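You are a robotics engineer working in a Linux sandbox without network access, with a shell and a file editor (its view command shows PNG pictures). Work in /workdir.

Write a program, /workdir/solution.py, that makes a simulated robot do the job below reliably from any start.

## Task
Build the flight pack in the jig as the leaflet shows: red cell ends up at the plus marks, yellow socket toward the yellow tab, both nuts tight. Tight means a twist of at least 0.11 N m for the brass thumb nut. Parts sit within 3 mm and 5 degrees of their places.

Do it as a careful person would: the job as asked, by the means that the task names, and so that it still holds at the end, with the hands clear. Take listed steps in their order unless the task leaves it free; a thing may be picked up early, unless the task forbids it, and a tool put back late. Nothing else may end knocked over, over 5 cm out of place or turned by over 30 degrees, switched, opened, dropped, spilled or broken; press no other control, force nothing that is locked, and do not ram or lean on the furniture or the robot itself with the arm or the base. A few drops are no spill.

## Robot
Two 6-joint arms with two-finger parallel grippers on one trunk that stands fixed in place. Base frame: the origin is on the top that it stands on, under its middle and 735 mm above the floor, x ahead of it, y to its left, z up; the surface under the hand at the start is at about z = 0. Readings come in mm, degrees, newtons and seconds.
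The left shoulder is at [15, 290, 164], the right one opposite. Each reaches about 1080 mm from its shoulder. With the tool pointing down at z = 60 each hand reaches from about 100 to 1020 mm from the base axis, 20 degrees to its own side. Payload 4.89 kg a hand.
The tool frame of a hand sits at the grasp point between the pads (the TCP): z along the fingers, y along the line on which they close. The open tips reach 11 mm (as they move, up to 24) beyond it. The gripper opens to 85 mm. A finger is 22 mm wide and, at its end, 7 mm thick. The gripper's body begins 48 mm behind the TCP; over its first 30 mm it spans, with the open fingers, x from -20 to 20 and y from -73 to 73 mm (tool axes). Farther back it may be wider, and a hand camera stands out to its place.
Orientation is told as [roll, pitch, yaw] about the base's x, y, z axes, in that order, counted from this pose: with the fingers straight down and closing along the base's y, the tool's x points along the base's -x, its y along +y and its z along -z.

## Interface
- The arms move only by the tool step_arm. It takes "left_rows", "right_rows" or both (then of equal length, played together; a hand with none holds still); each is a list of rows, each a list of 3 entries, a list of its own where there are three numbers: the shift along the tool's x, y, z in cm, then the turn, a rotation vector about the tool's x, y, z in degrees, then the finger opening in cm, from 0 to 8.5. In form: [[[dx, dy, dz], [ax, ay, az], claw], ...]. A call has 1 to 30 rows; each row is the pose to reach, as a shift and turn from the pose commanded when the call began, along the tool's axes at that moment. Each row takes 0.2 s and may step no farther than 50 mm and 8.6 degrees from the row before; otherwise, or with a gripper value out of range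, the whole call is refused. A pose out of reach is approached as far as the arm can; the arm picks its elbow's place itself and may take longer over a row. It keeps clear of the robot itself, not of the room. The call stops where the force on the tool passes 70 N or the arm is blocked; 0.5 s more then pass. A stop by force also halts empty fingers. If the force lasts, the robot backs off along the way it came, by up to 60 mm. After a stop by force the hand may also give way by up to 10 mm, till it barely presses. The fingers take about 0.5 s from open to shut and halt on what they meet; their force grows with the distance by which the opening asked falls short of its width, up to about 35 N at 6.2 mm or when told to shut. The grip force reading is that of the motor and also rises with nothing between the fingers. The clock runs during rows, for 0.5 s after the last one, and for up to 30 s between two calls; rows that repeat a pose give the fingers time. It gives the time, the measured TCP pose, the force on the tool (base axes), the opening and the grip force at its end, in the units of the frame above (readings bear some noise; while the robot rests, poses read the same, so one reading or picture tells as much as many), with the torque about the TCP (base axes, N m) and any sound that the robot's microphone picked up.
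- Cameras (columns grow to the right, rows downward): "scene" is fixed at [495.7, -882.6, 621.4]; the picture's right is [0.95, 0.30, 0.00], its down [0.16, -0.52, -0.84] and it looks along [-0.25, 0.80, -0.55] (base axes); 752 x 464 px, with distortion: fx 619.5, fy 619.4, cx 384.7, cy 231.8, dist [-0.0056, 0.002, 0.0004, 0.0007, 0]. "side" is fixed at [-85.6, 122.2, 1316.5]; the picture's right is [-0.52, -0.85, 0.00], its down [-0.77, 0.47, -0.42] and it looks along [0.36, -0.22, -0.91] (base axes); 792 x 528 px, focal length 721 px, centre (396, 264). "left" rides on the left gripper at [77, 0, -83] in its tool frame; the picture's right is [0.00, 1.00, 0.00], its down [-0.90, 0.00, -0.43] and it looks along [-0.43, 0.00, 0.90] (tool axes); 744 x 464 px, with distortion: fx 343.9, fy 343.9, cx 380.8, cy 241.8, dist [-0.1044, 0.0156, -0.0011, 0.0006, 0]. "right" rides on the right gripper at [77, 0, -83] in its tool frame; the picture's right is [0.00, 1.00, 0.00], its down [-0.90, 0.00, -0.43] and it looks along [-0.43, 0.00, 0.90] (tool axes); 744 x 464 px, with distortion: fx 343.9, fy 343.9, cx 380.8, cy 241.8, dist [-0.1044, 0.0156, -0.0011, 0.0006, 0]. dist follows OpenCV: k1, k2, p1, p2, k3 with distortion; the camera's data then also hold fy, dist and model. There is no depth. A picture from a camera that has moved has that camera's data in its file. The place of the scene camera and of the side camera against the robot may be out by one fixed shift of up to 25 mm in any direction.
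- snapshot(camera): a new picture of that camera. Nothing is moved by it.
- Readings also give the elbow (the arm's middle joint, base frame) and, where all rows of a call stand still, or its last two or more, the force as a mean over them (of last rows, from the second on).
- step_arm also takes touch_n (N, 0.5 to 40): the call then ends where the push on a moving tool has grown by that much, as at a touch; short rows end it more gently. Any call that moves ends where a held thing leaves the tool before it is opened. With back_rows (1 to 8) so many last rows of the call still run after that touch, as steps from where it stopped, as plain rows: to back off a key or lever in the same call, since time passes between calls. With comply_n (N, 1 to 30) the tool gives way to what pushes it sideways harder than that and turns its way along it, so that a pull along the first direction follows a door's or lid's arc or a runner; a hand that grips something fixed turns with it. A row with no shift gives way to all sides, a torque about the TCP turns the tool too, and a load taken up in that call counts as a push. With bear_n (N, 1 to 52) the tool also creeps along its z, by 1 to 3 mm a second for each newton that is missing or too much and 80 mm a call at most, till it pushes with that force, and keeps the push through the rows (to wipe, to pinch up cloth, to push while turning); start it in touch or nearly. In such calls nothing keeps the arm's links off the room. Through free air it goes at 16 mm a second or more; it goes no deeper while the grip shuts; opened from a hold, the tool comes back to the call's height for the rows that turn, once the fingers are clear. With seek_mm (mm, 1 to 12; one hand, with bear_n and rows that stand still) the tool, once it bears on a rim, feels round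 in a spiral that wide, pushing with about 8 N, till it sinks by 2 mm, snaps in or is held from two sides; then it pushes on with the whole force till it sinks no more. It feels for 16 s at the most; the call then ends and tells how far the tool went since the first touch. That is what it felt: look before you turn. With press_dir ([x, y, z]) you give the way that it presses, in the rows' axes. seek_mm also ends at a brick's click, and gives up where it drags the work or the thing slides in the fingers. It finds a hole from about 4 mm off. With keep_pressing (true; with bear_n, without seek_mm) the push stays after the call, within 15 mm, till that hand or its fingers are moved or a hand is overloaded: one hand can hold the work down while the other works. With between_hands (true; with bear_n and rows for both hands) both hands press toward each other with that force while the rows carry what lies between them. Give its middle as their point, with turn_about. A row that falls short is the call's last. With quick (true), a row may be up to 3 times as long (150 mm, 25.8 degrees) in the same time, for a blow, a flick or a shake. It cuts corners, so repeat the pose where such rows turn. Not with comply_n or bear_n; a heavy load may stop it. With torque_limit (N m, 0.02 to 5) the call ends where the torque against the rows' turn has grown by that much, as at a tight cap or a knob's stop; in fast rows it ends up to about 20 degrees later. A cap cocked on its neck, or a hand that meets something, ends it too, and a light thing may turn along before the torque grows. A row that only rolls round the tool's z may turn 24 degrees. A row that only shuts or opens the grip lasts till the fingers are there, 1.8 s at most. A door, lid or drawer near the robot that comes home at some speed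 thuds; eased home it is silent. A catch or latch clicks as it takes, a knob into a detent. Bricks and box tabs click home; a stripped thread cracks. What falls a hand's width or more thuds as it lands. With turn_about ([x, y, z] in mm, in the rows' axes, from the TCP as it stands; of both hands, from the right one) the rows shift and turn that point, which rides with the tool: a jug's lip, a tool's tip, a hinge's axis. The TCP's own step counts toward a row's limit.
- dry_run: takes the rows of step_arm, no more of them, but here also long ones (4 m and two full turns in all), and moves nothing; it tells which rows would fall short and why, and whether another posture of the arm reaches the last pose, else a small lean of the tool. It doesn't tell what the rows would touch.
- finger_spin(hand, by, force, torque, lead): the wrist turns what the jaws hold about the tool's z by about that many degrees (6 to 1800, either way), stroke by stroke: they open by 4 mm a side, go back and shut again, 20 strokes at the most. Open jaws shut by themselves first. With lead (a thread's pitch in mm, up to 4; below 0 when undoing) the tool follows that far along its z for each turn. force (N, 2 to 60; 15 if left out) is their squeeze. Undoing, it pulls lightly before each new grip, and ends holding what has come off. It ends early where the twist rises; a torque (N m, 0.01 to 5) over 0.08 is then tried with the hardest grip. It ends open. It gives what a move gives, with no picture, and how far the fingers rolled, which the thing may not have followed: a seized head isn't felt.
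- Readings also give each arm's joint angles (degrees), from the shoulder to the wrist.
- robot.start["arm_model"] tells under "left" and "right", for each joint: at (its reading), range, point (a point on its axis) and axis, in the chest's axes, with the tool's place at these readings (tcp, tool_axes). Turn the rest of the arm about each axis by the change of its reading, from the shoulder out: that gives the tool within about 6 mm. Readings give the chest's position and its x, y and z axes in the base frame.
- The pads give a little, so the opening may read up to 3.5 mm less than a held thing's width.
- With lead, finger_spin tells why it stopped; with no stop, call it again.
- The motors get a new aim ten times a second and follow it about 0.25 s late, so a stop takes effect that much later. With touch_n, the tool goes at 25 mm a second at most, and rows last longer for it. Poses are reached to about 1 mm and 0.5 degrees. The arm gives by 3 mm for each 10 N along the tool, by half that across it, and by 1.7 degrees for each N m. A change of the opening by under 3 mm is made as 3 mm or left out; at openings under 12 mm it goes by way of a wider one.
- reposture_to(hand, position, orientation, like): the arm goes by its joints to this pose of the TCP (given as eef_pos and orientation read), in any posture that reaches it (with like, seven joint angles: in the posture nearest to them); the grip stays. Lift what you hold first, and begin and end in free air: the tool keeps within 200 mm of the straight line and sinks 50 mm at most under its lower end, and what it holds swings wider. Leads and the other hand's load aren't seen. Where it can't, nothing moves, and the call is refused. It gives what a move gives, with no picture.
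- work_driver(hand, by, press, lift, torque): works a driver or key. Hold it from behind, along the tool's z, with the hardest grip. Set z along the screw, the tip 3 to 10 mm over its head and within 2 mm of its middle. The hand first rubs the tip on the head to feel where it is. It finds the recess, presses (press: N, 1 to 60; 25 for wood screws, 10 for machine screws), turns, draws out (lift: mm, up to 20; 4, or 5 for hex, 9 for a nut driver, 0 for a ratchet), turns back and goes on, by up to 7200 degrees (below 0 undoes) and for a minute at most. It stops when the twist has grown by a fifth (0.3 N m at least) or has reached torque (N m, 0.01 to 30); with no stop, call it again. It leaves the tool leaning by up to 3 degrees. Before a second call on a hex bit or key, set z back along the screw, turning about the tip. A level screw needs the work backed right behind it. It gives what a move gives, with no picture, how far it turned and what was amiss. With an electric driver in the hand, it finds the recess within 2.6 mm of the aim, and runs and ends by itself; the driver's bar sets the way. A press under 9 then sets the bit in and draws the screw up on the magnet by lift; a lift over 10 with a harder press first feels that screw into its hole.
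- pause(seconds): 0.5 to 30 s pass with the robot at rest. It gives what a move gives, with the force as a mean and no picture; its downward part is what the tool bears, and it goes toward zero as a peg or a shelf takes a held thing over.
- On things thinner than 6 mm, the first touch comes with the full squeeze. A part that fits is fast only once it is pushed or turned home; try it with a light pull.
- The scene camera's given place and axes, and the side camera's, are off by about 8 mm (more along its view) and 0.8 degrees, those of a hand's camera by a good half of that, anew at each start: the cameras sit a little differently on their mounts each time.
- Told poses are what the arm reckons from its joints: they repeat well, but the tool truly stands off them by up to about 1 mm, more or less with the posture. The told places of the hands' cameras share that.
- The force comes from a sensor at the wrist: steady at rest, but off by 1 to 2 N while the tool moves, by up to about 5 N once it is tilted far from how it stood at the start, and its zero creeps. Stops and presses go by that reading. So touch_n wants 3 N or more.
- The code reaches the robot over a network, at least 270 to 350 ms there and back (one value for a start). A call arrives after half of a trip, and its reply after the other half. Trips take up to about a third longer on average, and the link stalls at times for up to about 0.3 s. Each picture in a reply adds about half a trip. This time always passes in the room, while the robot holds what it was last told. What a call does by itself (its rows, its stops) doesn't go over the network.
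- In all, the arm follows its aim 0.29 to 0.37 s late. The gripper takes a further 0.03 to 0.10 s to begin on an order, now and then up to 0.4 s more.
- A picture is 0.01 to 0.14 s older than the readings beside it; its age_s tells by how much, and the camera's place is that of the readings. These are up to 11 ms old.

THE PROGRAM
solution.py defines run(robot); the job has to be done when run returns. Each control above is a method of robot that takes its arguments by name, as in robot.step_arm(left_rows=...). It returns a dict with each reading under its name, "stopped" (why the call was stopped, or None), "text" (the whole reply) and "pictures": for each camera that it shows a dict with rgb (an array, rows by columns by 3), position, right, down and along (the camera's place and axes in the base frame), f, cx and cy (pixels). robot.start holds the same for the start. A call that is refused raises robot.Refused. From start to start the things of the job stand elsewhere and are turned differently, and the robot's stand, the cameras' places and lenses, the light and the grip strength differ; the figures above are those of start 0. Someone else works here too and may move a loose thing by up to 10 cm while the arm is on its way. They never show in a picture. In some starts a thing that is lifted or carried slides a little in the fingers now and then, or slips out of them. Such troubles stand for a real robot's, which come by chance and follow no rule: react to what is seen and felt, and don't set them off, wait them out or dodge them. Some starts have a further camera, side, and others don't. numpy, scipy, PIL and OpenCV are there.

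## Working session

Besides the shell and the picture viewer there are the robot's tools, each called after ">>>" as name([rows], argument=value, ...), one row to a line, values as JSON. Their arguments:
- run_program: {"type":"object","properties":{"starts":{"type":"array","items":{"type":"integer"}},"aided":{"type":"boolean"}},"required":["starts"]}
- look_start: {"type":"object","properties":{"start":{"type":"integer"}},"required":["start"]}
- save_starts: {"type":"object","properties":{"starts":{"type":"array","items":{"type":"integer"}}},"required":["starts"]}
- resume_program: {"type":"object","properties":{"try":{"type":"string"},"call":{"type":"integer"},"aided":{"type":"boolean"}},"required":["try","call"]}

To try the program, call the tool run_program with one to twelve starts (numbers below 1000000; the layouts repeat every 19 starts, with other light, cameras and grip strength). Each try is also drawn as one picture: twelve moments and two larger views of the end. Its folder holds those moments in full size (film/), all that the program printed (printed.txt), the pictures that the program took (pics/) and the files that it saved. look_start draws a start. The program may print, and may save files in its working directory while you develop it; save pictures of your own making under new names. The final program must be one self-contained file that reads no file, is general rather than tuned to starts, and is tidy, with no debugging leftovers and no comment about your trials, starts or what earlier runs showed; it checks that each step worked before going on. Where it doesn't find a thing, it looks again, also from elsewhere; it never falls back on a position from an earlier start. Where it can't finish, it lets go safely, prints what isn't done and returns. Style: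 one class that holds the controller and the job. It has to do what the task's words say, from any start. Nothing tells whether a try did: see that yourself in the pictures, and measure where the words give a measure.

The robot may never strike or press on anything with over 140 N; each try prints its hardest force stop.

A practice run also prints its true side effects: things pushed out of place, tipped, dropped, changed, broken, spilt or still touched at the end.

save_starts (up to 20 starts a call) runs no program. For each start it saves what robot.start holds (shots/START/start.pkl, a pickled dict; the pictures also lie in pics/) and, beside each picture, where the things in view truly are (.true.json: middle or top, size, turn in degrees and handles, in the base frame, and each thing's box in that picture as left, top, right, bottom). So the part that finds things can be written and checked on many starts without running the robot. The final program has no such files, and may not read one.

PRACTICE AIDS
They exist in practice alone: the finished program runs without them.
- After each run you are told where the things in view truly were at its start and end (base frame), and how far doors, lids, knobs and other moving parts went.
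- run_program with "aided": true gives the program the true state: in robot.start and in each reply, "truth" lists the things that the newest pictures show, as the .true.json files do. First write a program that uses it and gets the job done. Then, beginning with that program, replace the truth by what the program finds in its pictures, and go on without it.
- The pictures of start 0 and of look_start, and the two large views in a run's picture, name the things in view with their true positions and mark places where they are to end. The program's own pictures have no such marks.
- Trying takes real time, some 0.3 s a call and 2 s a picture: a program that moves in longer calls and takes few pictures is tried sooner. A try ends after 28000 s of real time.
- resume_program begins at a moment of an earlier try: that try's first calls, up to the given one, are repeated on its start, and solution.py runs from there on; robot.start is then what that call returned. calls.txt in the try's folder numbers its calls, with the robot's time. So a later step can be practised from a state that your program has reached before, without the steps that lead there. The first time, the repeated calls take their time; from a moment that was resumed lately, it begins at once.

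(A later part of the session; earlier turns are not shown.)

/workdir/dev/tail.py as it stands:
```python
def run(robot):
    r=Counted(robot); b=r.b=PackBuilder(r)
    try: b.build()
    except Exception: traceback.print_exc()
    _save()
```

```bash
cd /workdir && wc -l src/*.py dev/common.py dev/tail.py dev/chaos.py && cat src/a.py
```

```text
  275 src/a.py
  320 src/b.py
  335 src/c.py
  119 src/d.py
  453 src/e.py
   31 dev/common.py
    5 dev/tail.py
   28 dev/chaos.py
 1566 total
"""Build the flight pack in its jig, with two arms and their hand cameras.

Lengths are in mm and angles in degrees. Poses are 4 x 4 matrices in the base frame. A part's own
frame has its origin under its middle, z up, and x toward its yellow mark, tab, socket or window.
"""
from collections import namedtuple
from functools import lru_cache
from itertools import product
from types import SimpleNamespace

import cv2
import numpy as np
from numpy.linalg import inv, norm
from scipy.ndimage import map_coordinates
from scipy.optimize import least_squares
from scipy.spatial import ConvexHull, cKDTree
from scipy.spatial.transform import Rotation


# ---------------------------------------------------------------------------------------- geometry

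def frame(x=0.0, y=0.0, z=0.0, roll=0.0, pitch=0.0, yaw=0.0):
    pose = np.eye(4)
    pose[:3, :3] = Rotation.from_euler("xyz", [roll, pitch, yaw], degrees=True).as_matrix()
    pose[:3, 3] = x, y, z
    return pose


def carry(pose, points):
    """Points of the pose's own frame, told in the frame in which the pose is given."""
    return np.asarray(points, float) @ pose[:3, :3].T + pose[:3, 3]


def nudge(pose, step, hinge=None):
    """The pose shifted by step[:3] and turned by step[3:], along and about the axes of the hinge.

    Without a hinge these are the base's axes, through the pose's origin.
    """
    hinge = frame(*pose[:3, 3]) if hinge is None else hinge
    move = frame(*step[:3])
    move[:3, :3] = Rotation.from_rotvec(step[3:], degrees=True).as_matrix()
    return hinge @ move @ inv(hinge) @ pose


def rotation_vector(matrix):
    return Rotation.from_matrix(matrix[:3, :3]).as_rotvec(degrees=True)


def difference(start, end):
    """The step with which nudge takes start to end."""
    return np.r_[end[:3, 3] - start[:3, 3], rotation_vector(end[:3, :3] @ start[:3, :3].T)]


def yaw_of(pose):
    return np.degrees(np.arctan2(pose[1, 0], pose[0, 0]))


def tilt_of(pose):
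    return np.degrees(np.arccos(np.clip(pose[2, 2], -1, 1)))


def at_height(pose, z):
    return frame(z=z - pose[2, 3]) @ pose


def circle(diameter, x=0.0, y=0.0, corners=24):
    angle = np.linspace(0, 2 * np.pi, corners, endpoint=False)
    return np.c_[np.cos(angle), np.sin(angle)] * diameter / 2 * (1 + 3.3 / corners ** 2) + (x, y)


def oblong(length, width, radius=0.0, x=0.0, y=0.0):
    angle = np.radians([a + b for a in (0, 90, 180, 270) for b in (0, 30, 60, 90)])
    corners = np.repeat([(1, 1), (-1, 1), (-1, -1), (1, -1)], 4, axis=0)
    inner = corners * (length / 2 - radius, width / 2 - radius)
    return inner + radius * np.c_[np.cos(angle), np.sin(angle)] + (x, y)


def level(outline, z):
    return np.c_[outline, np.full(len(outline), z)]


def mark(outline, z):
    """A flat outline on a part: it shows in pictures and hides nothing."""
    return SimpleNamespace(corners=level(outline, z), planes=None)


def solid(corners):
    """A convex piece of a part: its outline shows in pictures and it hides what is behind it."""
    corners = np.array(corners, float)
    planes = np.unique(ConvexHull(corners).equations.round(5), axis=0)
    return SimpleNamespace(corners=corners, planes=planes)


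def prism(outline, bottom, top):
    return solid(np.r_[level(outline, bottom), level(outline, top)])


def turned(*profile, at=(0, 0)):
    """A round solid, by its diameter at several heights."""
    return solid(np.concatenate([level(circle(diameter, *at), z) for diameter, z in profile]))


def hides(piece, eye, points):
    """Which of the points the solid piece hides from the eye; all in the piece's frame."""
    near = piece.planes[:, :3] @ eye + piece.planes[:, 3] + 0.15
    far = points @ piece.planes[:, :3].T + piece.planes[:, 3] + 0.15
    crossing = near / np.where(near == far, 1e-9, near - far)
    enters = np.where((near > 0) & (far <= 0), crossing, 0).max(axis=1)
    leaves = np.where((near <= 0) & (far > 0), crossing, 1).min(axis=1)
    return (enters < leaves) & ~((near > 0) & (far > 0)).any(axis=1)


# --------------------------------------------------------------------------------------- the parts

PLUS_POCKETS = [(-23.2, -11.6), (0.0, 11.6), (23.2, -11.6)]
MINUS_POCKETS = [(-23.2, 11.6), (0.0, -11.6), (23.2, 11.6)]
STUDS = [(-43.6, 0.0), (43.6, 0.0)]
RINGS = list(product((-52.0, 0.0, 52.0), (-30.0, 30.0)))
JIG_TOP, STAND_TOP = 12.0, 5.0
POCKET_FLOOR, BLOCK_TOP, FLANGE_TOP, STUD_TOP = 5.0, 28.0, 11.0, 98.0
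CELL_LENGTH, COVER_HEIGHT, NUT_HEIGHT = 70.0, 75.0, 18.0
FENCE = [(0, JIG_TOP), (7.9, JIG_TOP), (7.9, JIG_TOP + 10), (2, JIG_TOP + 10), (0, JIG_TOP + 8)]

SHAPES = {
    "jig": [
        prism(oblong(189, 109, 5), JIG_TOP - 1, JIG_TOP),
        mark(oblong(12, 16, x=74.2), JIG_TOP),
        *[mark(circle(9, x, y, 12), JIG_TOP + 0.5) for x in (-82.05, 82.05) for y in (-43.05, 43.05)],
        *[solid([(x, side * (28.13 + out), z) for x in (-58.55, 58.55) for out, z in FENCE])
          for side in (-1, 1)],
        *[solid([(side * (55.66 + out), y, z) for y in ends for out, z in FENCE])
          for side, ends in ((-1, (-28, 28)), (1, (-28, -8.6)), (1, (8.6, 28)))]],
    "carrier": [
        prism(oblong(110, 55, 3), 0, FLANGE_TOP),
        prism(oblong(104, 49, 2), FLANGE_TOP, BLOCK_TOP),
        prism(oblong(10, 12, 1, x=61), 0, 10),
        *[mark(circle(22, *place), BLOCK_TOP) for place in PLUS_POCKETS + MINUS_POCKETS],
        *[turned((5, BLOCK_TOP), (5, STUD_TOP - 1.6), (2.5, STUD_TOP), at=place) for place in STUDS]],
    "plus": [turned((19.5, 0), (20.7, 0.6), (20.7, 59.8)), turned((21.3, 59.8), (21.3, 68.2), (19.5, 69)),
             mark(circle(8.3, corners=12), 69.7)],
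    "minus": [turned((19.5, 1), (21.3, 1.8), (21.3, 10.2)), turned((20.7, 10.2), (20.7, 69.4), (19.5, 70)),
              mark(circle(19.4), 70)],
    "board": [
        prism(oblong(100.5, 46, 3), 0, 2),
        prism(oblong(25.7, 13.4, 1.5, x=14), 2, 15),
        *[mark(circle(3.4, x, corners=12), 15) for x in (9, 19)],
        *[mark(circle(6.15, *place, 12), 2) for place in STUDS]],
    "cover": [
        prism(oblong(110, 55, 3), 0, COVER_HEIGHT),
        mark(oblong(110, 55, 3), COVER_HEIGHT),
        mark(oblong(105, 50), 0),
        mark(oblong(28.8, 16.8, x=14), COVER_HEIGHT),
        *[mark(circle(6.5, *place, 12), COVER_HEIGHT) for place in STUDS]],
    "nut": [prism(circle(17), 0, NUT_HEIGHT), mark(circle(17), NUT_HEIGHT),
            mark(circle(5.4, corners=12), NUT_HEIGHT)],
    "stand": [
        prism(oblong(150, 100, 5), 0, STAND_TOP),
        *[prism(circle(28.5, *place), STAND_TOP, 23) for place in RINGS]],
    "leaflet": [solid([(x, y, z) for y in (-210, 210)
                       for x, z in ((0, 0), (173, 259), (193, 259), (193, 0))])],
    "trunk": [prism(circle(90), 0, 95), prism(oblong(150, 56, 5), 90, 106)],
}


@lru_cache(maxsize=None)
def skin(kind):
    """Points all over the solid pieces of a part, a few mm apart."""
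    spacing = 10.0 if kind == "leaflet" else 3.0
    points = []
    for piece in SHAPES[kind]:
        if piece.planes is None:
            continue
        for a, b, c in piece.corners[ConvexHull(piece.corners).simplices]:
            count = int(max(norm(a - b), norm(b - c), norm(c - a)) / spacing) + 2
            u, v = np.tril_indices(count)
            points.append(a + (np.outer(u, b - a) + np.outer(v, c - b)) / (count - 1))
    points = np.concatenate(points)
    return points[np.unique((points / spacing).round(), axis=0, return_index=True)[1]]


CELLS, ROUND = ("plus", "minus"), ("plus", "minus", "nut")
NAMES = {"plus": "red-up cell", "minus": "red-down cell"}
OTHER_WAY_UP = {"plus": "minus", "minus": "plus", "nut": "nut"}


def name(kind):
    return NAMES.get(kind, kind)


def thing(kind, pose, fitted=False):
    return SimpleNamespace(kind=kind, pose=pose, fitted=fitted)


def middle(part):
    return carry(part.pose, skin(part.kind).mean(axis=0))


def stands(part):
    return tilt_of(part.pose) < 4


def resting(kind, roll=0, pitch=0, yaw=0):
    """The pose of a part that is turned like this and rests on the table at the origin."""
    turn = frame(0, 0, 0, roll, pitch, yaw)
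    points = carry(turn, skin(kind))
    return frame(*-points.mean(axis=0)[:2], -points[:, 2].min()) @ turn


def relabel(part):
    """Tell a round part's pose from its other end. Gives the change, in the part's frame."""
    change = frame(z=NUT_HEIGHT if part.kind == "nut" else CELL_LENGTH, roll=180)
    part.kind, part.pose = OTHER_WAY_UP[part.kind], part.pose @ change
    return change


def straighten(part):
    """Tell a round part's pose from its lower end, with y level, and upright if it nearly is."""
    if tilt_of(part.pose) > 90:
        relabel(part)
    (x, y, _), half = part.pose[:3, 2], (NUT_HEIGHT if part.kind == "nut" else CELL_LENGTH) / 2
    part.pose = frame(*carry(part.pose, (0, 0, half)), pitch=0 if stands(part) else tilt_of(part.pose),
                      yaw=np.degrees(np.arctan2(y, x))) @ frame(z=-half)


def overlap(part, other):
    """The share of a part's core that lies well inside of another thing."""
    core = carry(inv(other.pose), (carry(part.pose, skin(part.kind)) + middle(part)) / 2)
    return np.any([(core @ piece.planes[:, :3].T + piece.planes[:, 3] < -2).all(axis=1)
                   for piece in SHAPES[other.kind] if piece.planes is not None], axis=0).mean()


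# --------------------------------------------------------------------------------------- the robot

SIDE = {"left": 1, "right": -1}
DOWN = frame(pitch=180)                             # the tool with its fingers straight down
CAMERA_MOUNT = frame(77, 0, -82.8, roll=-25.48, yaw=90)
WRIST_BACK, WRIST_ASIDE = 242.0, 127.0              # wrist: behind the TCP, beside the arm's plane
WRIST_LENGTH = 100.0                                # from the wrist to the forearm's end
SHOULDER_HEIGHT, SHOULDER_RADIUS = 164.0, 70.0
LONGEST_REACH = 795.0                               # from the shoulder to the forearm's end
TWIST_LIMIT = 168.0
PAD_DEPTH = 6.0                                     # parts are held this far from the finger tips


def finger_reach(opening):
    """How far the finger tips stand beyond the TCP."""
    return np.interp(opening, (0, 14, 21, 35, 49, 55, 70, 85),
                     (23.7, 24.1, 23.9, 22.9, 20.8, 20.0, 16.2, 10.7))


@lru_cache(maxsize=64)
def gripper_boxes(opening):
    """The hand as boxes in the tool frame, each as its x, y and z range; the fingers come first."""
    gap, tip = opening / 2, finger_reach(opening)
    finger = [((-11, 11), (gap, gap + 7.5), (tip - 7, tip)),
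              ((-11, 11), (gap, gap + 13.5), (tip - 38, tip - 7)),
              ((-14, 14), (gap + 2, min(gap + 33, 74)), (tip - 70, tip - 38)),
              ((-20, 20), (gap + 2, 74), (-80, -48))]
    mirrored = [(xs, (-ys[1], -ys[0]), zs) for xs, ys, zs in finger]
    body = [((-20, 20), (-45, 45), (-80, -48)), ((-57, 40), (-74, 74), (-125, -80)),
            ((60, 100), (-16, 16), (-118, -80)), ((-60, 60), (-60, 60), (-300, -125))]
    return np.array(finger + mirrored + body, float)


def underside(pose, boxes):
    """The height of the lowest corner of the boxes of a tool at this pose."""
    return pose[2, 3] + (boxes * pose[2, :3, None]).min(axis=2).sum(axis=1).min()


def clearance(pose, boxes, points):
    """How near the boxes of a tool at this pose come to the points, up to 30 mm."""
    local = carry(inv(pose), points)
    low, high = boxes[:, :, 0], boxes[:, :, 1]
    local = local[((local > low.min(axis=0) - 30) & (local < high.max(axis=0) + 30)).all(axis=1), None]
    return norm(np.maximum(np.maximum(low - local, local - high), 0), axis=2).min(initial=30.0)
```

```bash
cd /workdir && cat src/b.py
```

```text
# ------------------------------------------------------------------------------------------ seeing

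def project(view, points):
    """The pixels at which a view shows these points."""
    x, y, depth = carry(inv(view.camera), points).T
    x, y = x / np.maximum(depth, 1), y / np.maximum(depth, 1)
    k1, k2, p1, p2, k3 = view.lens["dist"]
    r2 = np.minimum(x * x + y * y, 2.5)
    gain = 1 + r2 * (k1 + r2 * (k2 + r2 * k3))
    u = x * gain + 2 * p1 * x * y + p2 * (r2 + 2 * x * x)
    v = y * gain + 2 * p2 * x * y + p1 * (r2 + 2 * y * y)
    return np.c_[view.lens["f"] * u + view.lens["cx"], view.lens["fy"] * v + view.lens["cy"]]


def sample(image, pixels):
    """The image's values at an array of pixels; zero outside of it."""
    pixels = np.clip(pixels, -9, 9999).astype(np.float32)
    if pixels.ndim == 2:
        return cv2.remap(image, pixels[None], None, cv2.INTER_LINEAR)[0]
    return cv2.remap(image, pixels, None, cv2.INTER_LINEAR)


def set_mount(view, mount):
    """Put the view's camera on its hand and note which pixels the fingers leave free."""
    view.camera = view.tool @ mount
    view.free = np.zeros(view.image.shape[:2], np.float32)
    view.free[6:-24, 6:-6] = 1
    for ranges in gripper_boxes(view.opening)[:8]:
        pixels = project(view, carry(view.tool, list(product(*(ranges + (-1.2, 1.2))))))
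        cv2.fillConvexPoly(view.free, cv2.convexHull(pixels.astype(np.int32)), 0)


def table_colour(views):
    """The colour that the bare table has in these views of one camera."""
    table = level(list(product(range(150, 500, 10), range(-350, 350, 10))), 0)
    colours = []
    for view in views:
        pixels = project(view, table)
        colours.append(sample(view.image, pixels)[sample(view.free, pixels) == 1])
    colours = np.concatenate(colours)
    brightness = np.median(colours.mean(axis=1))
    usable = (colours.max(axis=1) < 252) & (colours.mean(axis=1) > 0.7 * brightness)
    colours = colours[usable] if usable.sum() > 100 else colours
    return brightness * np.median(colours / colours.mean(axis=1, keepdims=True), axis=0)


def ramp(values, none, full):
    return np.clip((values - none) / (full - none), 0, 1)


def colour_maps(values, table):
    """How much each pixel looks like each of the parts' colours, judged against the table's."""
    r, g, b = np.log((values + 6) / (table + 6)).astype(np.float32).T
    warm, cool, light = r - g, b - g, np.maximum(np.maximum(r, g), b)
    maps = {
        "orange": ramp(warm, 0.15, 0.35) * ramp(cool, 0.0, -0.15),
        "red": ramp(warm, 0.25, 0.55) * ramp(cool + 0.25 * warm, -0.2, 0.0),
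        "green": ramp(warm, -0.15, -0.35) * ramp(cool, 0.3, 0.15),
        "blue": ramp(cool - warm, 0.4, 0.7) * ramp(cool, 0.15, 0.3),
        "yellow": ramp(cool, -0.15, -0.45) * ramp(warm, 0.5, 0.35) * ramp(warm, -0.2, -0.05),
        "dark": ramp(light, -0.35, -0.75),
        "pale": ramp(cool, 0.04, 0.12) * ramp(light, -0.6, -0.4) * ramp(cool - warm, 0.6, 0.4)}
    maps["cell"] = np.maximum(maps["green"], maps["red"])
    maps["brass"] = np.maximum(maps["yellow"], ramp(np.minimum(r, g), 0.12, 0.3))
    return maps


def patch(length, width, x=0.0, y=0.0, hole=(0, 0)):
    """Points that fill an oblong, leaving out a smaller oblong in its middle."""
    points = np.array(list(product(np.arange(-length / 2, length / 2 + 0.1, 1.0),
                                   np.arange(-width / 2, width / 2 + 0.1, 1.0))))
    return points[(2 * abs(points) >= hole).any(axis=1)] + (x, y)


def disc(diameter, hole=0.0):
    points = patch(diameter, diameter)
    return points[(2 * norm(points, axis=1) <= diameter) & (2 * norm(points, axis=1) >= hole)]


def block(colour, length, width, height):
    """The look of a plain box."""
    inner, outer = patch(length - 4, width - 4), patch(length + 20, width + 20, hole=(length + 4, width + 4))
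    return [(colour, z, weight, points) for weight, points in ((0.5, inner), (-0.5, outer)) for z in (height, 3)]


# What each thing looks like from above: (colour, height, weight, where in its own frame).
LOOKS = {
    "jig": [("blue", 21, 0.8, patch(124, 70, hole=(114, 60))), ("blue", 12, -1.0, patch(84, 30)),
            ("blue", 12, -0.5, patch(186, 106, hole=(156, 92))), ("yellow", 12, 0.3, patch(8, 12, 74))],
    "leaflet": [("orange", 53, 0.4, patch(16, 36, 35, 99)), ("orange", 37, 0.4, patch(12, 54, 25, -102)),
                ("orange", 121, 0.1, patch(12, 24, 81, 49)), ("pale", 12, 0.4, patch(8, 400, 8)),
                ("pale", 0, -0.4, patch(8, 400, -12))],
    "stand": [("blue", 5, 1.0, patch(144, 94)), ("blue", 5, -1.0, patch(176, 126, hole=(160, 110)))],
    "carrier": [("dark", 26, 0.8, patch(100, 46)), ("dark", 26, -0.8, patch(140, 86, hole=(120, 66))),
                ("yellow", 8, 0.3, patch(6, 8, 61))],
    "carrier on its side": block("dark", 110, 30, 52),
    "cover": block("orange", 110, 55, 75) + [("orange", 75, -0.3, patch(24, 14, 14)),
                                             ("orange", 75, 0.3, patch(24, 14, -14))],
    "cover on its side": block("orange", 110, 75, 55),
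    "cover on its end": block("orange", 75, 55, 110),
    "board": [("green", 2, 0.8, patch(96, 42, hole=(64, 22))), ("yellow", 14, 0.4, patch(20, 10, 14)),
              ("green", 2, -0.8, patch(124, 70, hole=(108, 54)))],
    "upright": [("cell", 28, 0.35, disc(14)), ("cell", 44, 0.35, disc(14)), ("cell", 60, 0.4, disc(14)),
                ("cell", 52, -0.6, disc(44, 30))],
    "lying": [("green", 12, 0.7, patch(52, 14, -5)), ("red", 12, 0.4, patch(6, 14, 30)),
              ("cell", 12, -0.8, patch(96, 46, hole=(80, 30)))],
    "nut": [("brass", 14, 0.7, disc(14, 6)), ("yellow", 11, 0.4, disc(12)), ("brass", 11, -1.0, disc(44, 28))],
}
GRID = 3.0


def plan_views(views, tables, area):
    """A function that gives the mean of a colour over the views on the level plane at a height."""
    xs, ys = np.meshgrid(np.arange(*area[0], GRID), np.arange(*area[1], GRID))

    @lru_cache(maxsize=None)
    def plan(colour, z):
        total, count = np.zeros((2, *xs.shape), np.float32)
        for view in views:
            lens = view.lens
            to_camera = (inv(view.camera) @ frame(xs[0, 0], ys[0, 0], z))[:3, [0, 1, 3]] * (GRID, GRID, 1)
            matrix = np.array([(lens["f"], 0, lens["cx"]), (0, lens["fy"], lens["cy"]), (0, 0, 1)])
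            pixels = cv2.initUndistortRectifyMap(matrix, np.array(lens["dist"], float), inv(to_camera),
                                                 np.eye(3), xs.shape[::-1], cv2.CV_32FC2)[0]
            free = sample(view.free, pixels) == 1
            total[free] += colour_maps(sample(view.image, pixels)[free], tables[view.hand])[colour]
            count += free
        return total / np.maximum(count, min(2, len(views)))

    plan.places = np.stack([xs, ys], axis=2)
    return plan


def search(plan, look, yaws, allowed):
    """The places where a look fits best, as (score, pose on the table), the best one first."""
    scores = []
    for yaw in yaws:
        score = 0.0
        for colour, z, weight, points in LOOKS[look]:
            cells = (points @ frame(yaw=yaw)[:2, :2].T / GRID).round().astype(int)
            half = abs(cells).max()
            kernel = np.zeros((2 * half + 1, 2 * half + 1), np.float32)
            np.add.at(kernel, (cells[:, 1] + half, cells[:, 0] + half), weight / len(cells))
            score = score + cv2.filter2D(plan(colour, z), -1, kernel, borderType=cv2.BORDER_CONSTANT)
        scores.append(score)
    best = np.max(scores, axis=0) * allowed
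    peaks = np.argwhere((best == cv2.dilate(best, np.ones((9, 9)))) & (best > 0.35))
    turn = np.argmax(scores, axis=0)
    found = [(best[i, j], frame(*plan.places[i, j], yaw=yaws[turn[i, j]])) for i, j in peaks]
    return sorted(found, key=lambda entry: -entry[0])


def without(view, things):
    """The view, less the pixels that these things fill."""
    free = view.free.copy()
    for one in things:
        for piece in SHAPES[one.kind]:
            pixels = project(view, carry(one.pose, piece.corners)).clip(-999, 1999)
            cv2.fillConvexPoly(free, cv2.convexHull(pixels.astype(np.int32)), 0)
    return SimpleNamespace(**{**vars(view), "free": cv2.erode(free, None)})


def rummage(plan, look, taken):
    """The poses, at any height and tilt, in which a look fits best.

    taken holds points on the things that are known; the space under them is left out.
    """
    origin, spacing = np.r_[plan.places[0, 0], 0], np.array((GRID, GRID, 2 * GRID))
    floor = np.zeros(plan.places.shape[1::-1], np.float32)
    cells = ((taken - origin) / spacing).round().astype(int)[:, :2]
    within = ((cells >= 0) & (cells < floor.shape)).all(axis=1)
    np.maximum.at(floor, tuple(cells[within].T), taken[within, 2])
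    floor = cv2.morphologyEx(floor, cv2.MORPH_CLOSE, None)
    volumes = {colour: np.dstack([plan(colour, z).T * (z > floor - 3) for z in np.arange(0, 200, spacing[2])])
               for colour, _, _, _ in LOOKS[look]}
    random, count = np.random.default_rng(0), 1200
    colour, height, _, _ = LOOKS[look][0]
    probes = [(volumes[colour], weight, level(random.permutation(points)[:40], z - height))
              for colour, z, weight, points in LOOKS[look]]

    def score(places, turns):
        return sum(weight * map_coordinates(
            volume, (((places - origin)[:, None] + points @ turns.inv().as_matrix()) / spacing).T, order=1
        ).mean(axis=0) for volume, weight, points in probes)

    odds = volumes[colour].astype(float).ravel() ** 4 + 1e-12
    seeds = np.unravel_index(random.choice(len(odds), count, p=odds / odds.sum()), volumes[colour].shape)
    places = origin + np.transpose(seeds) * spacing
    tilt = 50 if look == "lying" else 15
    axes = {"upright": (1, 1, 0), "lying": (0, 1, 1), "nut": (0, 0, 0)}.get(look, (1, 1, 1))
    angles = np.c_[np.zeros(count), random.normal(0, tilt, count), random.uniform(0, 360, count)]
    turns = Rotation.from_euler("xyz", angles * axes, degrees=True)
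    scores = score(places, turns)
    for size in np.geomspace(14, 1, 120):
        new_places = places + random.normal(0, size / 1.5, (count, 3))
        new_turns = turns * Rotation.from_rotvec(random.normal(0, size, (count, 3)) * axes, degrees=True)
        new_scores = score(new_places, new_turns)
        better = new_scores > scores
        places[better], turns[better], scores[better] = new_places[better], new_turns[better], new_scores[better]
    found = []
    for i in np.argsort(-scores):
        pose = frame(*places[i], *turns[i].as_euler("xyz", degrees=True)) @ frame(z=-height)
        if scores[i] > 0.25 and all(norm(difference(pose, other)) > 25 for other in found):
            found.append(pose)
    return found


def outline(view, kind, pose, others):
    """Points along the edges that the view shows of a part, in its frame, and their normals."""
    points, ahead = [], []
    for piece in SHAPES[kind]:
        pixels = project(view, carry(pose, piece.corners))
        if not ((pixels.max(axis=0) > 0) & (pixels.min(axis=0) < view.free.shape[::-1])).all() \
                or abs(pixels).max() > 9999:
            continue
        ring = cv2.convexHull(pixels.astype(np.float32), returnPoints=False)[:, 0]
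        lengths = np.minimum(norm(pixels[np.roll(ring, -1)] - pixels[ring], axis=1), 600)
        travelled = np.r_[0, np.cumsum(lengths)]
        stations = np.arange(1.0, travelled[-1] - 0.1, 2.5)
        corners = piece.corners[np.r_[ring, ring[0]]]
        for result, shift in ((points, 0.0), (ahead, 0.05)):
            result.append(np.stack([np.interp(stations + shift, travelled, c) for c in corners.T], 1))
    if not sum(map(len, points)):
        return np.zeros((0, 3)), np.zeros((0, 2))
    points, ahead = np.concatenate(points), np.concatenate(ahead)
    pixels = project(view, carry(pose, points))
    along = project(view, carry(pose, ahead)) - pixels
    seen = sample(view.free, pixels) == 1
    for other_kind, other_pose in [(kind, pose)] + [(other.kind, other.pose) for other in others]:
        local = carry(inv(other_pose) @ pose, points)
        eye = carry(inv(other_pose), view.camera[:3, 3])
        for piece in SHAPES[other_kind]:
            if piece.planes is not None and seen.any():
                seen[seen] = ~hides(piece, eye, local[seen])
    normals = np.c_[along[:, 1], -along[:, 0]] / (norm(along, axis=1, keepdims=True) + 1e-12)
    return points[seen], normals[seen]


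def edge_profiles(view, pixels, normals, reach):
    """How clear an edge there is, from 0 to 1, at half-pixel steps along each normal."""
    steps = np.arange(-reach - 1, reach + 1.1, 0.5)
    colours = sample(view.image, pixels[:, None] + normals[:, None] * steps[:, None])
    change = norm(colours[:, 4:] - colours[:, :-4], axis=2)
    return change / (change + 8 + 0.12 * colours[:, 2:-2].mean(axis=2))


def crests(profiles):
    """The profiles with all but their peaks set to zero."""
    inner = profiles[:, 1:-1]
    return np.pad(inner * ((inner >= profiles[:, 2:]) & (inner > profiles[:, :-2])), ((0, 0), (1, 1)))


def nearest_edges(profiles):
    """For each profile the offset of its nearest clear edge, in pixels, and whether it has one."""
    offsets = (np.arange(profiles.shape[1]) - profiles.shape[1] // 2) / 2
    peaks = crests(profiles)
    index = (peaks * np.exp(-(offsets / offsets[-1]) ** 2)).argmax(axis=1).clip(1, len(offsets) - 2)
    rows = np.arange(len(index))
    before, top, after = (profiles[rows, index + shift] for shift in (-1, 0, 1))
    fine = np.clip((before - after) / (2 * (before - 2 * top + after) - 1e-9), -1, 1) / 2
    return offsets[index] + fine, peaks[rows, index] > 0.28


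def edge_evidence(views, kind, pose, others, hinge, reach):
    """Edge profiles across a part's outline in all views, and how a nudge moves the outline."""
    profiles, slopes = [np.zeros((0, 4 * reach + 1))], [np.zeros((0, 6))]
    for view in views:
        points, normals = outline(view, kind, pose, others)
        if len(points):
            points = carry(pose, points)
            pixels = project(view, points)
            slope = np.stack([((project(view, points + 0.1 * axis) - pixels) * normals).sum(axis=1)
                              for axis in np.eye(3)], axis=1) / 0.1
            slope = slope @ hinge[:3, :3]
            slopes.append(np.c_[slope, np.radians(np.cross(carry(inv(hinge), points), slope))])
            profiles.append(edge_profiles(view, pixels, normals, reach))
    return np.concatenate(profiles), np.concatenate(slopes)


def fit(views, kind, pose, span, others=(), hinge=None):
    """Lay a part's outline on the edges in the views.

    span tells how far the pose may be out, as the six numbers of a nudge about the hinge. Gives
    the pose and the share of the outline that then lies on an edge.
    """
    span, hinge = np.asarray(span, float), frame(*pose[:3, 3]) if hinge is None else hinge
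    profiles, slopes = edge_evidence(views, kind, pose, others, hinge, 30)
    if len(slopes) < 20:
        return pose, 0.0
    random = np.random.default_rng(0)
    some = random.permutation(len(slopes))[:500]
    peaks, total = crests(profiles[some]).astype(np.float32), np.zeros(6)
    spread = np.sqrt(((slopes * span) ** 2).sum(axis=1).mean())
    for scale in (1.0, 0.3, 0.1):
        blur = np.clip(0.25 * scale * spread, 1.5, 6)
        soft = cv2.GaussianBlur(peaks, (0, 1), blur)
        trials = np.r_[[total], total + random.uniform(-1, 1, (2500, 6)) * span * scale]
        index = (2 * trials @ slopes[some].T + 60.5).astype(int).clip(0, 120)
        total = trials[soft[np.arange(len(some)), index].sum(axis=1).argmax()]
    pose = nudge(pose, total, hinge)
    prior = np.diag(1 / (span / 2 + 1e-4) ** 2)
    for reach in (4, 3, 2):
        profiles, slopes = edge_evidence(views, kind, pose, others, hinge, reach)
        if len(slopes) < 20:
            return pose, 0.0
        offsets, found = nearest_edges(profiles)
        step = np.zeros(6)
        for _ in range(6):
            weights = found / (1 + ((offsets - slopes @ step) / (0.3 * reach)) ** 2) ** 2
            weighted = slopes.T * weights * min(1, 60 / len(slopes))
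            step = np.linalg.solve(weighted @ slopes + prior, weighted @ offsets - prior @ total)
        pose, total = nudge(pose, step, hinge), total + step
    return pose, np.mean(found & (abs(offsets - slopes @ step) < 0.9))


def best(fits):
    """Of several fits the one with the greatest share."""
    return max(fits, key=lambda result: result[1])
```

```bash
cd /workdir && cat src/c.py
```

```text
# ------------------------------------------------------------------------------------ the controller

ARM_SCATTER = np.diag(np.square((0.3, 0.3, 0.3, 0.15, 0.15, 0.15)))
TRAVEL_HEIGHT = 126.0       # the hand and its load pass over the table at least this high
LOOKOUT_HEIGHT = 225.0      # an empty hand stays this high while a fallen part may lie on the pack
SURVEY = [(290, 130, 20, 0), (330, 260, 15, 18), (470, 270, 10, 20), (460, 80, 10, 0)]
ROUND_ABOUT = [(-135, -20, 50, 220), (-65, 0, -20, 150), (0, -50, 0, 220), (65, 0, 20, 150),
               (135, -20, -50, 190)]
TABLE = ((45, 760), (-640, 640))
SWEEP_OFFSETS = (0, -45, 45, -80)

# What to look for: the kinds, how many there are of them, the share of the outline that leaves no
# doubt, and their looks, each with the turns (roll, pitch, yaw) of the part that give this look.
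Search = namedtuple("Search", "kinds total sure looks")
UPRIGHT = [(0, 0, 0)]
SEARCHES = [
    Search(("leaflet",), 1, 0.0, {"leaflet": UPRIGHT}),
    Search(("stand",), 1, 0.5, {"stand": UPRIGHT}),
    Search(("carrier",), 1, 0.55, {"carrier": UPRIGHT,
                                   "carrier on its side": list(product((100, -100), [0], (0, 180)))}),
    Search(("cover",), 1, 0.65, {"cover": list(product((0, 180), [0], (0, 180))),
                                 "cover on its side": list(product((90, -90), [0], (0, 180))),
                                 "cover on its end": list(product([0], (90, -90), (0, 180)))}),
    Search(("board",), 1, 0.68, {"board": UPRIGHT + [(180, 0, 0), (180, 0, 180)]}),
    Search(CELLS, 6, 0.6, {"upright": UPRIGHT, "lying": [(0, 90, 0)]}),
    Search(("nut",), 2, 0.72, {"nut": UPRIGHT + [(0, 90, yaw) for yaw in range(0, 180, 30)]})]
YAWS = {"leaflet": range(-42, 43, 3), "upright": [0], "nut": [0]}

# How each part is held: its width there, how far along its x, and the height of the finger tips.
HOLDS = {"carrier": (49.0, 0.0, 13.5), "plus": (21.0, 0.0, 56.0), "minus": (21.0, 0.0, 60.0),
         "board": (13.4, 14.0, 5.0), "cover": (55.0, 0.0, 45.0), "nut": (17.0, 0.0, 9.5)}
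LEANS = (0, 12, -12, 22, -22, 32, -32)

# Where a part can be pinched however it lies: its width there, and a frame whose y runs across it.
CELL_PINCHES = [(21.0, frame(z=z)) for z in (42, 56, 28, 14)] + [(CELL_LENGTH, frame(z=35, roll=90))]
PINCHES = {
    "carrier": [(49.0, frame(x, z=21)) for x in (0, -38, 38)]
    + [(5.0, frame(*place, 52, yaw=90)) for place in STUDS],
    "plus": CELL_PINCHES, "minus": CELL_PINCHES,
    "board": [(13.4, frame(14, z=11)), (46.0, frame(z=1))],
    "cover": [(55.0, frame(x, z=z)) for x in (0, -32, 32) for z in (53, 22)]
    + [(COVER_HEIGHT, frame(x, y, COVER_HEIGHT / 2, roll=90)) for x in (-32, 32) for y in (-18, 18)],
    "nut": [(17.0, frame(z=z)) for z in (9, 13, 5)] + [(NUT_HEIGHT, frame(z=9, roll=90))]}

# How a part can be left on the table if not upright: the turns, by how far they are from that.
# A board that is left leaning comes down on its right side.
LYING = [(1, (0, 90, 0))]
RESTS = {"carrier": [(1, (100, 0, 0)), (1, (-100, 0, 0))], "plus": LYING, "minus": LYING,
         "board": [(1, (0, 60, 0)), (1, (0, -60, 0))], "nut": LYING + [(2, (180, 0, 0))],
         "cover": [(1, (0, 90, 0)), (1, (0, -90, 0)), (2, (90, 0, 0)), (2, (-90, 0, 0)), (2, (180, 0, 0))]}

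THREAD_PITCH, NUT_TWIST, LEAST_TWIST = 0.8, 0.16, 0.125

# The leaflet's steps: the part, its seat on the carrier, how far above the seat it first meets the
# pack, and how far above it the push ends, because of the next cells or because the thread begins.
Step = namedtuple("Step", "kind place entry rest")
CELL_TOP, COVER_TOP = POCKET_FLOOR + CELL_LENGTH, FLANGE_TOP + COVER_HEIGHT
STEPS = [
    Step("carrier", (0, 0, 0), 10, 0),
    *[Step("plus", (*PLUS_POCKETS[i], POCKET_FLOOR), BLOCK_TOP - POCKET_FLOOR, 0) for i in (1, 0, 2)],
    *[Step("minus", (*place, POCKET_FLOOR), BLOCK_TOP - POCKET_FLOOR, 11) for place in MINUS_POCKETS],
    Step("board", (0, 0, CELL_TOP), STUD_TOP - CELL_TOP, 0),
    Step("cover", (0, 0, FLANGE_TOP), STUD_TOP - FLANGE_TOP, 0),
    *[Step("nut", (*place, COVER_TOP), STUD_TOP - COVER_TOP, 4.5) for place in STUDS]]


@lru_cache(maxsize=None)
def rests(kind):
    """The poses in which a part can be left on the table, each with its rank."""
    return [(0, resting(kind))] + [(rank, resting(kind, *turn) @ frame(yaw=spin)) for rank, turn in RESTS[kind]
                                   for spin in range(0, 360, 30 if kind in ROUND else 360)]


class PackBuilder:
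    """Finds the parts, and fits them one by one in the leaflet's order."""

    def __init__(self, robot):
        self.robot = robot
        self.state = robot.start
        self.base = {hand: np.array(robot.start["arm_model"][hand]["point"][0][:2]) for hand in SIDE}
        self.aim = {hand: self.tool(hand) for hand in SIDE}
        self.doubt = {hand: ARM_SCATTER.copy() for hand in SIDE}
        self.miss = np.zeros(6)
        self.opening = {hand: 85.0 for hand in SIDE}
        self.mount = {hand: CAMERA_MOUNT for hand in SIDE}
        self.table = {}
        self.load = {hand: None for hand in SIDE}
        self.things = [thing("trunk", frame(), True)]
        self.jig = self.last_part = self.last_hand = None

    # ------------------------------------------------------------------------------------ moving

    def tool(self, hand):
        """Where the tool is measured to be."""
        return frame(*self.state[hand + "_eef_pos"], *self.state[hand + "_orientation"]) @ DOWN

    def posture(self, hand, pose):
        """A tool pose as the arm sees it: heading, wrist radius, height, two leans and twist."""
        x, y = pose[:2, 3] - WRIST_BACK * pose[:2, 2] - self.base[hand]
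        radius = max(np.hypot(x, y), WRIST_ASIDE)
        heading = np.degrees(np.arctan2(y, x) + SIDE[hand] * np.arcsin(WRIST_ASIDE / radius))
        turned = Rotation.from_matrix((frame(yaw=-heading) @ pose @ DOWN)[:3, :3])
        return np.r_[heading, radius, pose[2, 3], turned.as_euler("YXZ", degrees=True)]

    def posed(self, hand, posture):
        """The tool pose that belongs to a posture."""
        heading, radius, z, pitch, roll, twist = posture
        pose = frame(yaw=heading) @ frame(roll=roll, pitch=pitch) @ frame(yaw=twist) @ DOWN
        bearing = np.radians(heading) - SIDE[hand] * np.arcsin(WRIST_ASIDE / radius)
        wrist = self.base[hand] + radius * np.array([np.cos(bearing), np.sin(bearing)])
        pose[:3, 3] = *(wrist + WRIST_BACK * pose[:2, 2]), z
        return pose

    def arc(self, hand, start, goal, shares):
        """Poses on the way round the arm's base from start to goal."""
        first, last = self.posture(hand, start), self.posture(hand, goal)
        return [self.posed(hand, first + share * (last - first)) for share in shares]

    def rows(self, hand, poses):
        """The poses as the rows of a call, with turns that count on past half a turn."""
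        rows, before = [], np.zeros(3)
        for pose in poses:
            step = inv(self.aim[hand]) @ pose
            turn = rotation_vector(step)
            before = turn * (1 - 360 / norm(turn)) if norm(turn - before) > 180 else turn
            rows.append([(step[:3, 3] / 10).tolist(), before.tolist(), float(self.opening[hand]) / 10])
        return {hand + "_rows": rows}

    def play(self, hand, poses, **options):
        """Run the poses as one call. Gives the reason why it stopped, if it did."""
        self.state = self.robot.step_arm(**self.rows(hand, poses), **options)
        self.note('played', hand)
        if self.state["stopped"]:
            self.resume(hand)
        else:
            self.track(hand, poses[-1])
        part = self.load[hand]
        if part:
            part.pose = self.tool(hand) @ part.grip
            if not self.is_between_fingers(hand, part.width):
                self.load[hand] = None
                raise RuntimeError(f"the {name(part.kind)} has slipped out of the fingers")
        return self.state["stopped"]

    def is_between_fingers(self, hand, width):
        return -4.5 < self.state[hand + "_opening"] - width < 3.5

    def resume(self, hand):
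        """Take the measured pose for the commanded one, after the robot has changed that itself."""
        self.aim[hand], self.doubt[hand] = self.tool(hand), ARM_SCATTER.copy()

    def track(self, hand, aim):
        """Keep up with the commanded pose, from which rows count, by a Kalman filter."""
        way = (aim - self.aim[hand])[:3, 3]
        lever = np.eye(6)
        lever[:3, 3:] = np.radians(np.cross(np.eye(3), way)).T
        doubt = lever @ self.doubt[hand] @ lever.T + ARM_SCATTER * 0.01
        gain = doubt @ inv(doubt + ARM_SCATTER) * (norm(way) > 2)
        self.miss = difference(aim, self.tool(hand))
        self.aim[hand], self.doubt[hand] = nudge(aim, gain @ self.miss), doubt - gain @ doubt

    def glide(self, hand, way):
        """Follow a way through free air; way gives the poses for shares from 0 to 1."""
        poses = way(np.linspace(0, 1, 21))
        steps = np.array([difference(a, b) for a, b in zip(poses, poses[1:])])
        stride = 32.0 if self.load[hand] else 45.0
        count = 30 * max(norm(steps[:, :3], axis=1).max() / stride, norm(steps[:, 3:], axis=1).max() / 8)
        legs = int(count / 28) + 1
        eased = np.linspace(0, 1, int(count / legs) + 2)[1:]
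        eased = np.r_[eased ** 2 * (3 - 2 * eased), 1]
        for leg in range(legs):
            if self.play(hand, way((leg + eased) / legs)):
                raise RuntimeError(f"the {hand} hand was stopped: {self.state['stopped']}")
        if norm(self.miss[:3]) > 6 or norm(self.miss[3:]) > 2:
            self.resume(hand)
            raise RuntimeError(f"the {hand} hand did not get to its place")

    def shift(self, hand, goal):
        """Go straight to a pose through free air."""
        start = self.aim[hand]
        self.glide(hand, lambda shares: [nudge(start, share * difference(start, goal)) for share in shares])

    def feel(self, hand, goal, force=5.0):
        """Go straight toward a pose till something is touched. Gives how far short that ends."""
        start, doubt = self.aim[hand], self.doubt[hand]
        way = difference(start, goal)
        count = int(np.clip(norm(way[:3]) / 3, 2, 29))
        stopped = self.play(hand, [nudge(start, way * (i + 1) / count) for i in range(count)], touch_n=force)
        short = (goal - self.tool(hand))[:3, 3] @ way[:3] / norm(way[:3])
        if stopped:
            self.aim[hand] = nudge(start, way * (1 - short / norm(way[:3])))
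            self.doubt[hand] = doubt + ARM_SCATTER * 0.2
        self.note('feel', hand, float(short), stopped and stopped[:70], self.state[hand + '_ft_force'], self.state[hand + '_ft_torque'], difference(self.aim[hand], self.tool(hand)))
        return short

    def set_fingers(self, hand, opening):
        self.opening[hand] = opening
        self.play(hand, [self.aim[hand]] * 3)

    def in_reach(self, hand, goal, over=TRAVEL_HEIGHT):
        """Whether the arm can go round to this far over the goal and down to it."""
        start, above = self.lifted(hand, self.aim[hand]), frame(z=over) @ goal
        way = self.arc(hand, start, above, np.linspace(0, 1, 12)) + [goal]
        return "fall short" not in self.robot.dry_run(**self.rows(hand, way))["text"]

    def boxes(self, hand):
        """The hand and what it holds, as boxes in the tool frame."""
        boxes = gripper_boxes(self.opening[hand])
        if self.load[hand]:
            points = carry(self.load[hand].grip, skin(self.load[hand].kind))
            boxes = np.r_[boxes, [np.c_[points.min(axis=0), points.max(axis=0)]]]
        return boxes

    def lifted(self, hand, pose):
        """The pose, raised if need be till the hand and its load pass over all that stands about."""
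        piled = self.points([one for one in self.others(None) if not one.fitted])[:, 2].max(initial=0)
        return frame(z=max(0.0, max(TRAVEL_HEIGHT, piled + 16) - underside(pose, self.boxes(hand)))) @ pose

    def rise(self, hand, least=0.0):
        """Go straight up, out of the reach of the things on the table."""
        goal = self.lifted(hand, frame(z=least) @ self.aim[hand])
        if goal[2, 3] > self.aim[hand][2, 3] + 2:
            self.shift(hand, goal)

    def travel(self, hand, goal):
        """Rise, go round to above the goal, clear of the leaflet, and come down to it."""
        boxes = self.boxes(hand)
        leaflet = self.points([other for other in self.things if other.kind == "leaflet"])
        start, end = self.lifted(hand, self.aim[hand]), self.lifted(hand, goal)
        for height in range(150, 400, 40):
            between = self.arc(hand, start, end, np.linspace(0.1, 0.9, 9))
            if all(clearance(pose, boxes, leaflet) > 15 for pose in between):
                break
            start, end = (at_height(pose, max(pose[2, 3], height)) for pose in (start, end))
        self.rise(hand, start[2, 3] - self.aim[hand][2, 3])
        self.glide(hand, lambda shares: [self.lifted(hand, pose) for pose in self.arc(hand, start, end, shares)])
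        if end[2, 3] > goal[2, 3] + 2:
            self.shift(hand, goal)

    def loose(self):
        return [one for one in self.things if not one.fitted]

    def points(self, things):
        return np.concatenate([np.zeros((0, 3))] + [carry(one.pose, skin(one.kind)) for one in things])

    def shoulder_is_clear(self, hand, heading, points, margin):
        """Whether the shoulder, which swings low, stays off these points up to this heading."""
        x, y = ((points[:, :2] - self.base[hand]) @ frame(yaw=heading)[:2, :2]).T
        return not ((np.hypot(x, y) < 240) & (x < SHOULDER_RADIUS + margin) & (SIDE[hand] * y < 0)).any()

    def park(self, hand):
        """Fold the arm up high and, once it is known what stands beside it, out to its side."""
        heading = self.posture(hand, self.aim[hand])[0]
        if any(part.kind == "carrier" for part in self.things):
            points = self.points(self.loose())
            headings = SIDE[hand] * np.arange(20, -45, -5)
            heading = next((one for one in headings if self.shoulder_is_clear(hand, one, points, 28)), heading)
        goal = self.posed(hand, (heading, 300, 620, 0, 0, 0))
        if norm(difference(self.aim[hand], goal)) > 10:
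            self.travel(hand, goal)

    def take_over(self, hand):
        """Get the other arm out of this one's way."""
        self.park("left" if hand == "right" else "right")

    # ----------------------------------------------------------------------------------- looking

    def view(self, hand):
        picture = self.robot.snapshot(camera=hand)["pictures"][hand]
        view = SimpleNamespace(
            hand=hand, tool=self.tool(hand), opening=self.state[hand + "_opening"],
            lens={key: picture[key] for key in ("f", "fy", "cx", "cy", "dist")},
            image=cv2.GaussianBlur(picture["rgb"].astype(np.float32), (0, 0), 0.6))
        set_mount(view, self.mount[hand])
        return view

    def sweep(self, hand, offset=0):
        """Views from high up over this hand's half of the table."""
        self.take_over(hand)
        side, views = SIDE[hand], []
        for x, y, back, outward in SURVEY:
            self.travel(hand, frame(x + offset, side * (y - abs(offset)), 330, side * outward, back) @ DOWN)
            views.append(self.view(hand))
        self.table.setdefault(hand, table_colour(views))
        return views

    def look_about(self, hand, spot, lowest=0):
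        """Views from all round a spot, as far as the hand can get there."""
        self.take_over(hand)
        views, points = [], self.points(self.things)
        for twist, x, y, z in ROUND_ABOUT:
            above = self.posture(hand, frame(*spot[:2], max(z, lowest)) @ DOWN)
            pose = self.lifted(hand, self.posed(hand, np.r_[above[:5], twist]) @ frame(x, y))
            if self.strain(hand, pose) < np.inf and self.room(pose, 85, points) > 20 \
                    and self.in_reach(hand, pose, 0):
                self.travel(hand, pose)
                views.append(self.view(hand))
        return views

    def find_jig(self, views):
        for _, pose in search(plan_views(views, self.table, TABLE), "jig", range(0, 360, 5), 1)[:3]:
            pose, share = best(fit([view], "jig", pose, (15, 15, 22, 0, 0, 5)) for view in views)
            if share > 0.7:
                return thing("jig", at_height(pose, 0), True)
        return None

    def calibrate(self, hand, views):
        """Work out how the camera sits on the hand, from these views and more all round the jig."""
        views, sightings = views + self.look_about(hand, self.jig.pose[:3, 3]), []
        for view in views:
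            pose, share = fit([view], "jig", self.jig.pose, (20, 20, 22, 0, 0, 3))
            pose, share = fit([view], "jig", pose, (3, 3, 3, 2, 2, 1))
            slopes = edge_evidence([view], "jig", pose, (), frame(*pose[:3, 3]), 2)[1]
            if share > 0.6 and len(slopes) > 150:
                arm = np.array((1, 1, 1, 0.1, 0.1, 0.1)) * (0.3 + 0.004 * norm((view.tool - pose)[:2, 3]))
                doubt = inv(slopes.T @ slopes) + np.diag(arm ** 2)
                sightings.append((view.tool, inv(view.camera) @ pose, np.linalg.cholesky(inv(doubt)).T))
        if len(sightings) < 5:
            raise RuntimeError(f"the {hand} camera does not see the jig well")

        def misfit(guess):
            mount, jig = CAMERA_MOUNT @ frame(*guess[:6]), frame(*guess[6:8], yaw=guess[8])
            return np.concatenate([guess[:6] / (10, 10, 10, 1, 1, 1)] + [
                weights @ difference(jig, tool @ mount @ seen) for tool, seen, weights in sightings])

        start = np.r_[np.zeros(6), self.jig.pose[:2, 3], yaw_of(self.jig.pose)]
        found = least_squares(misfit, start, loss="soft_l1", f_scale=2.0).x
        self.mount[hand] = CAMERA_MOUNT @ frame(*found[:6])
        self.jig.pose = frame(*found[6:8], yaw=found[8])
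        self.note('cal', hand, found, len(sightings), misfit(found).std())
        for view in views:
            set_mount(view, self.mount[hand])
        return views
```

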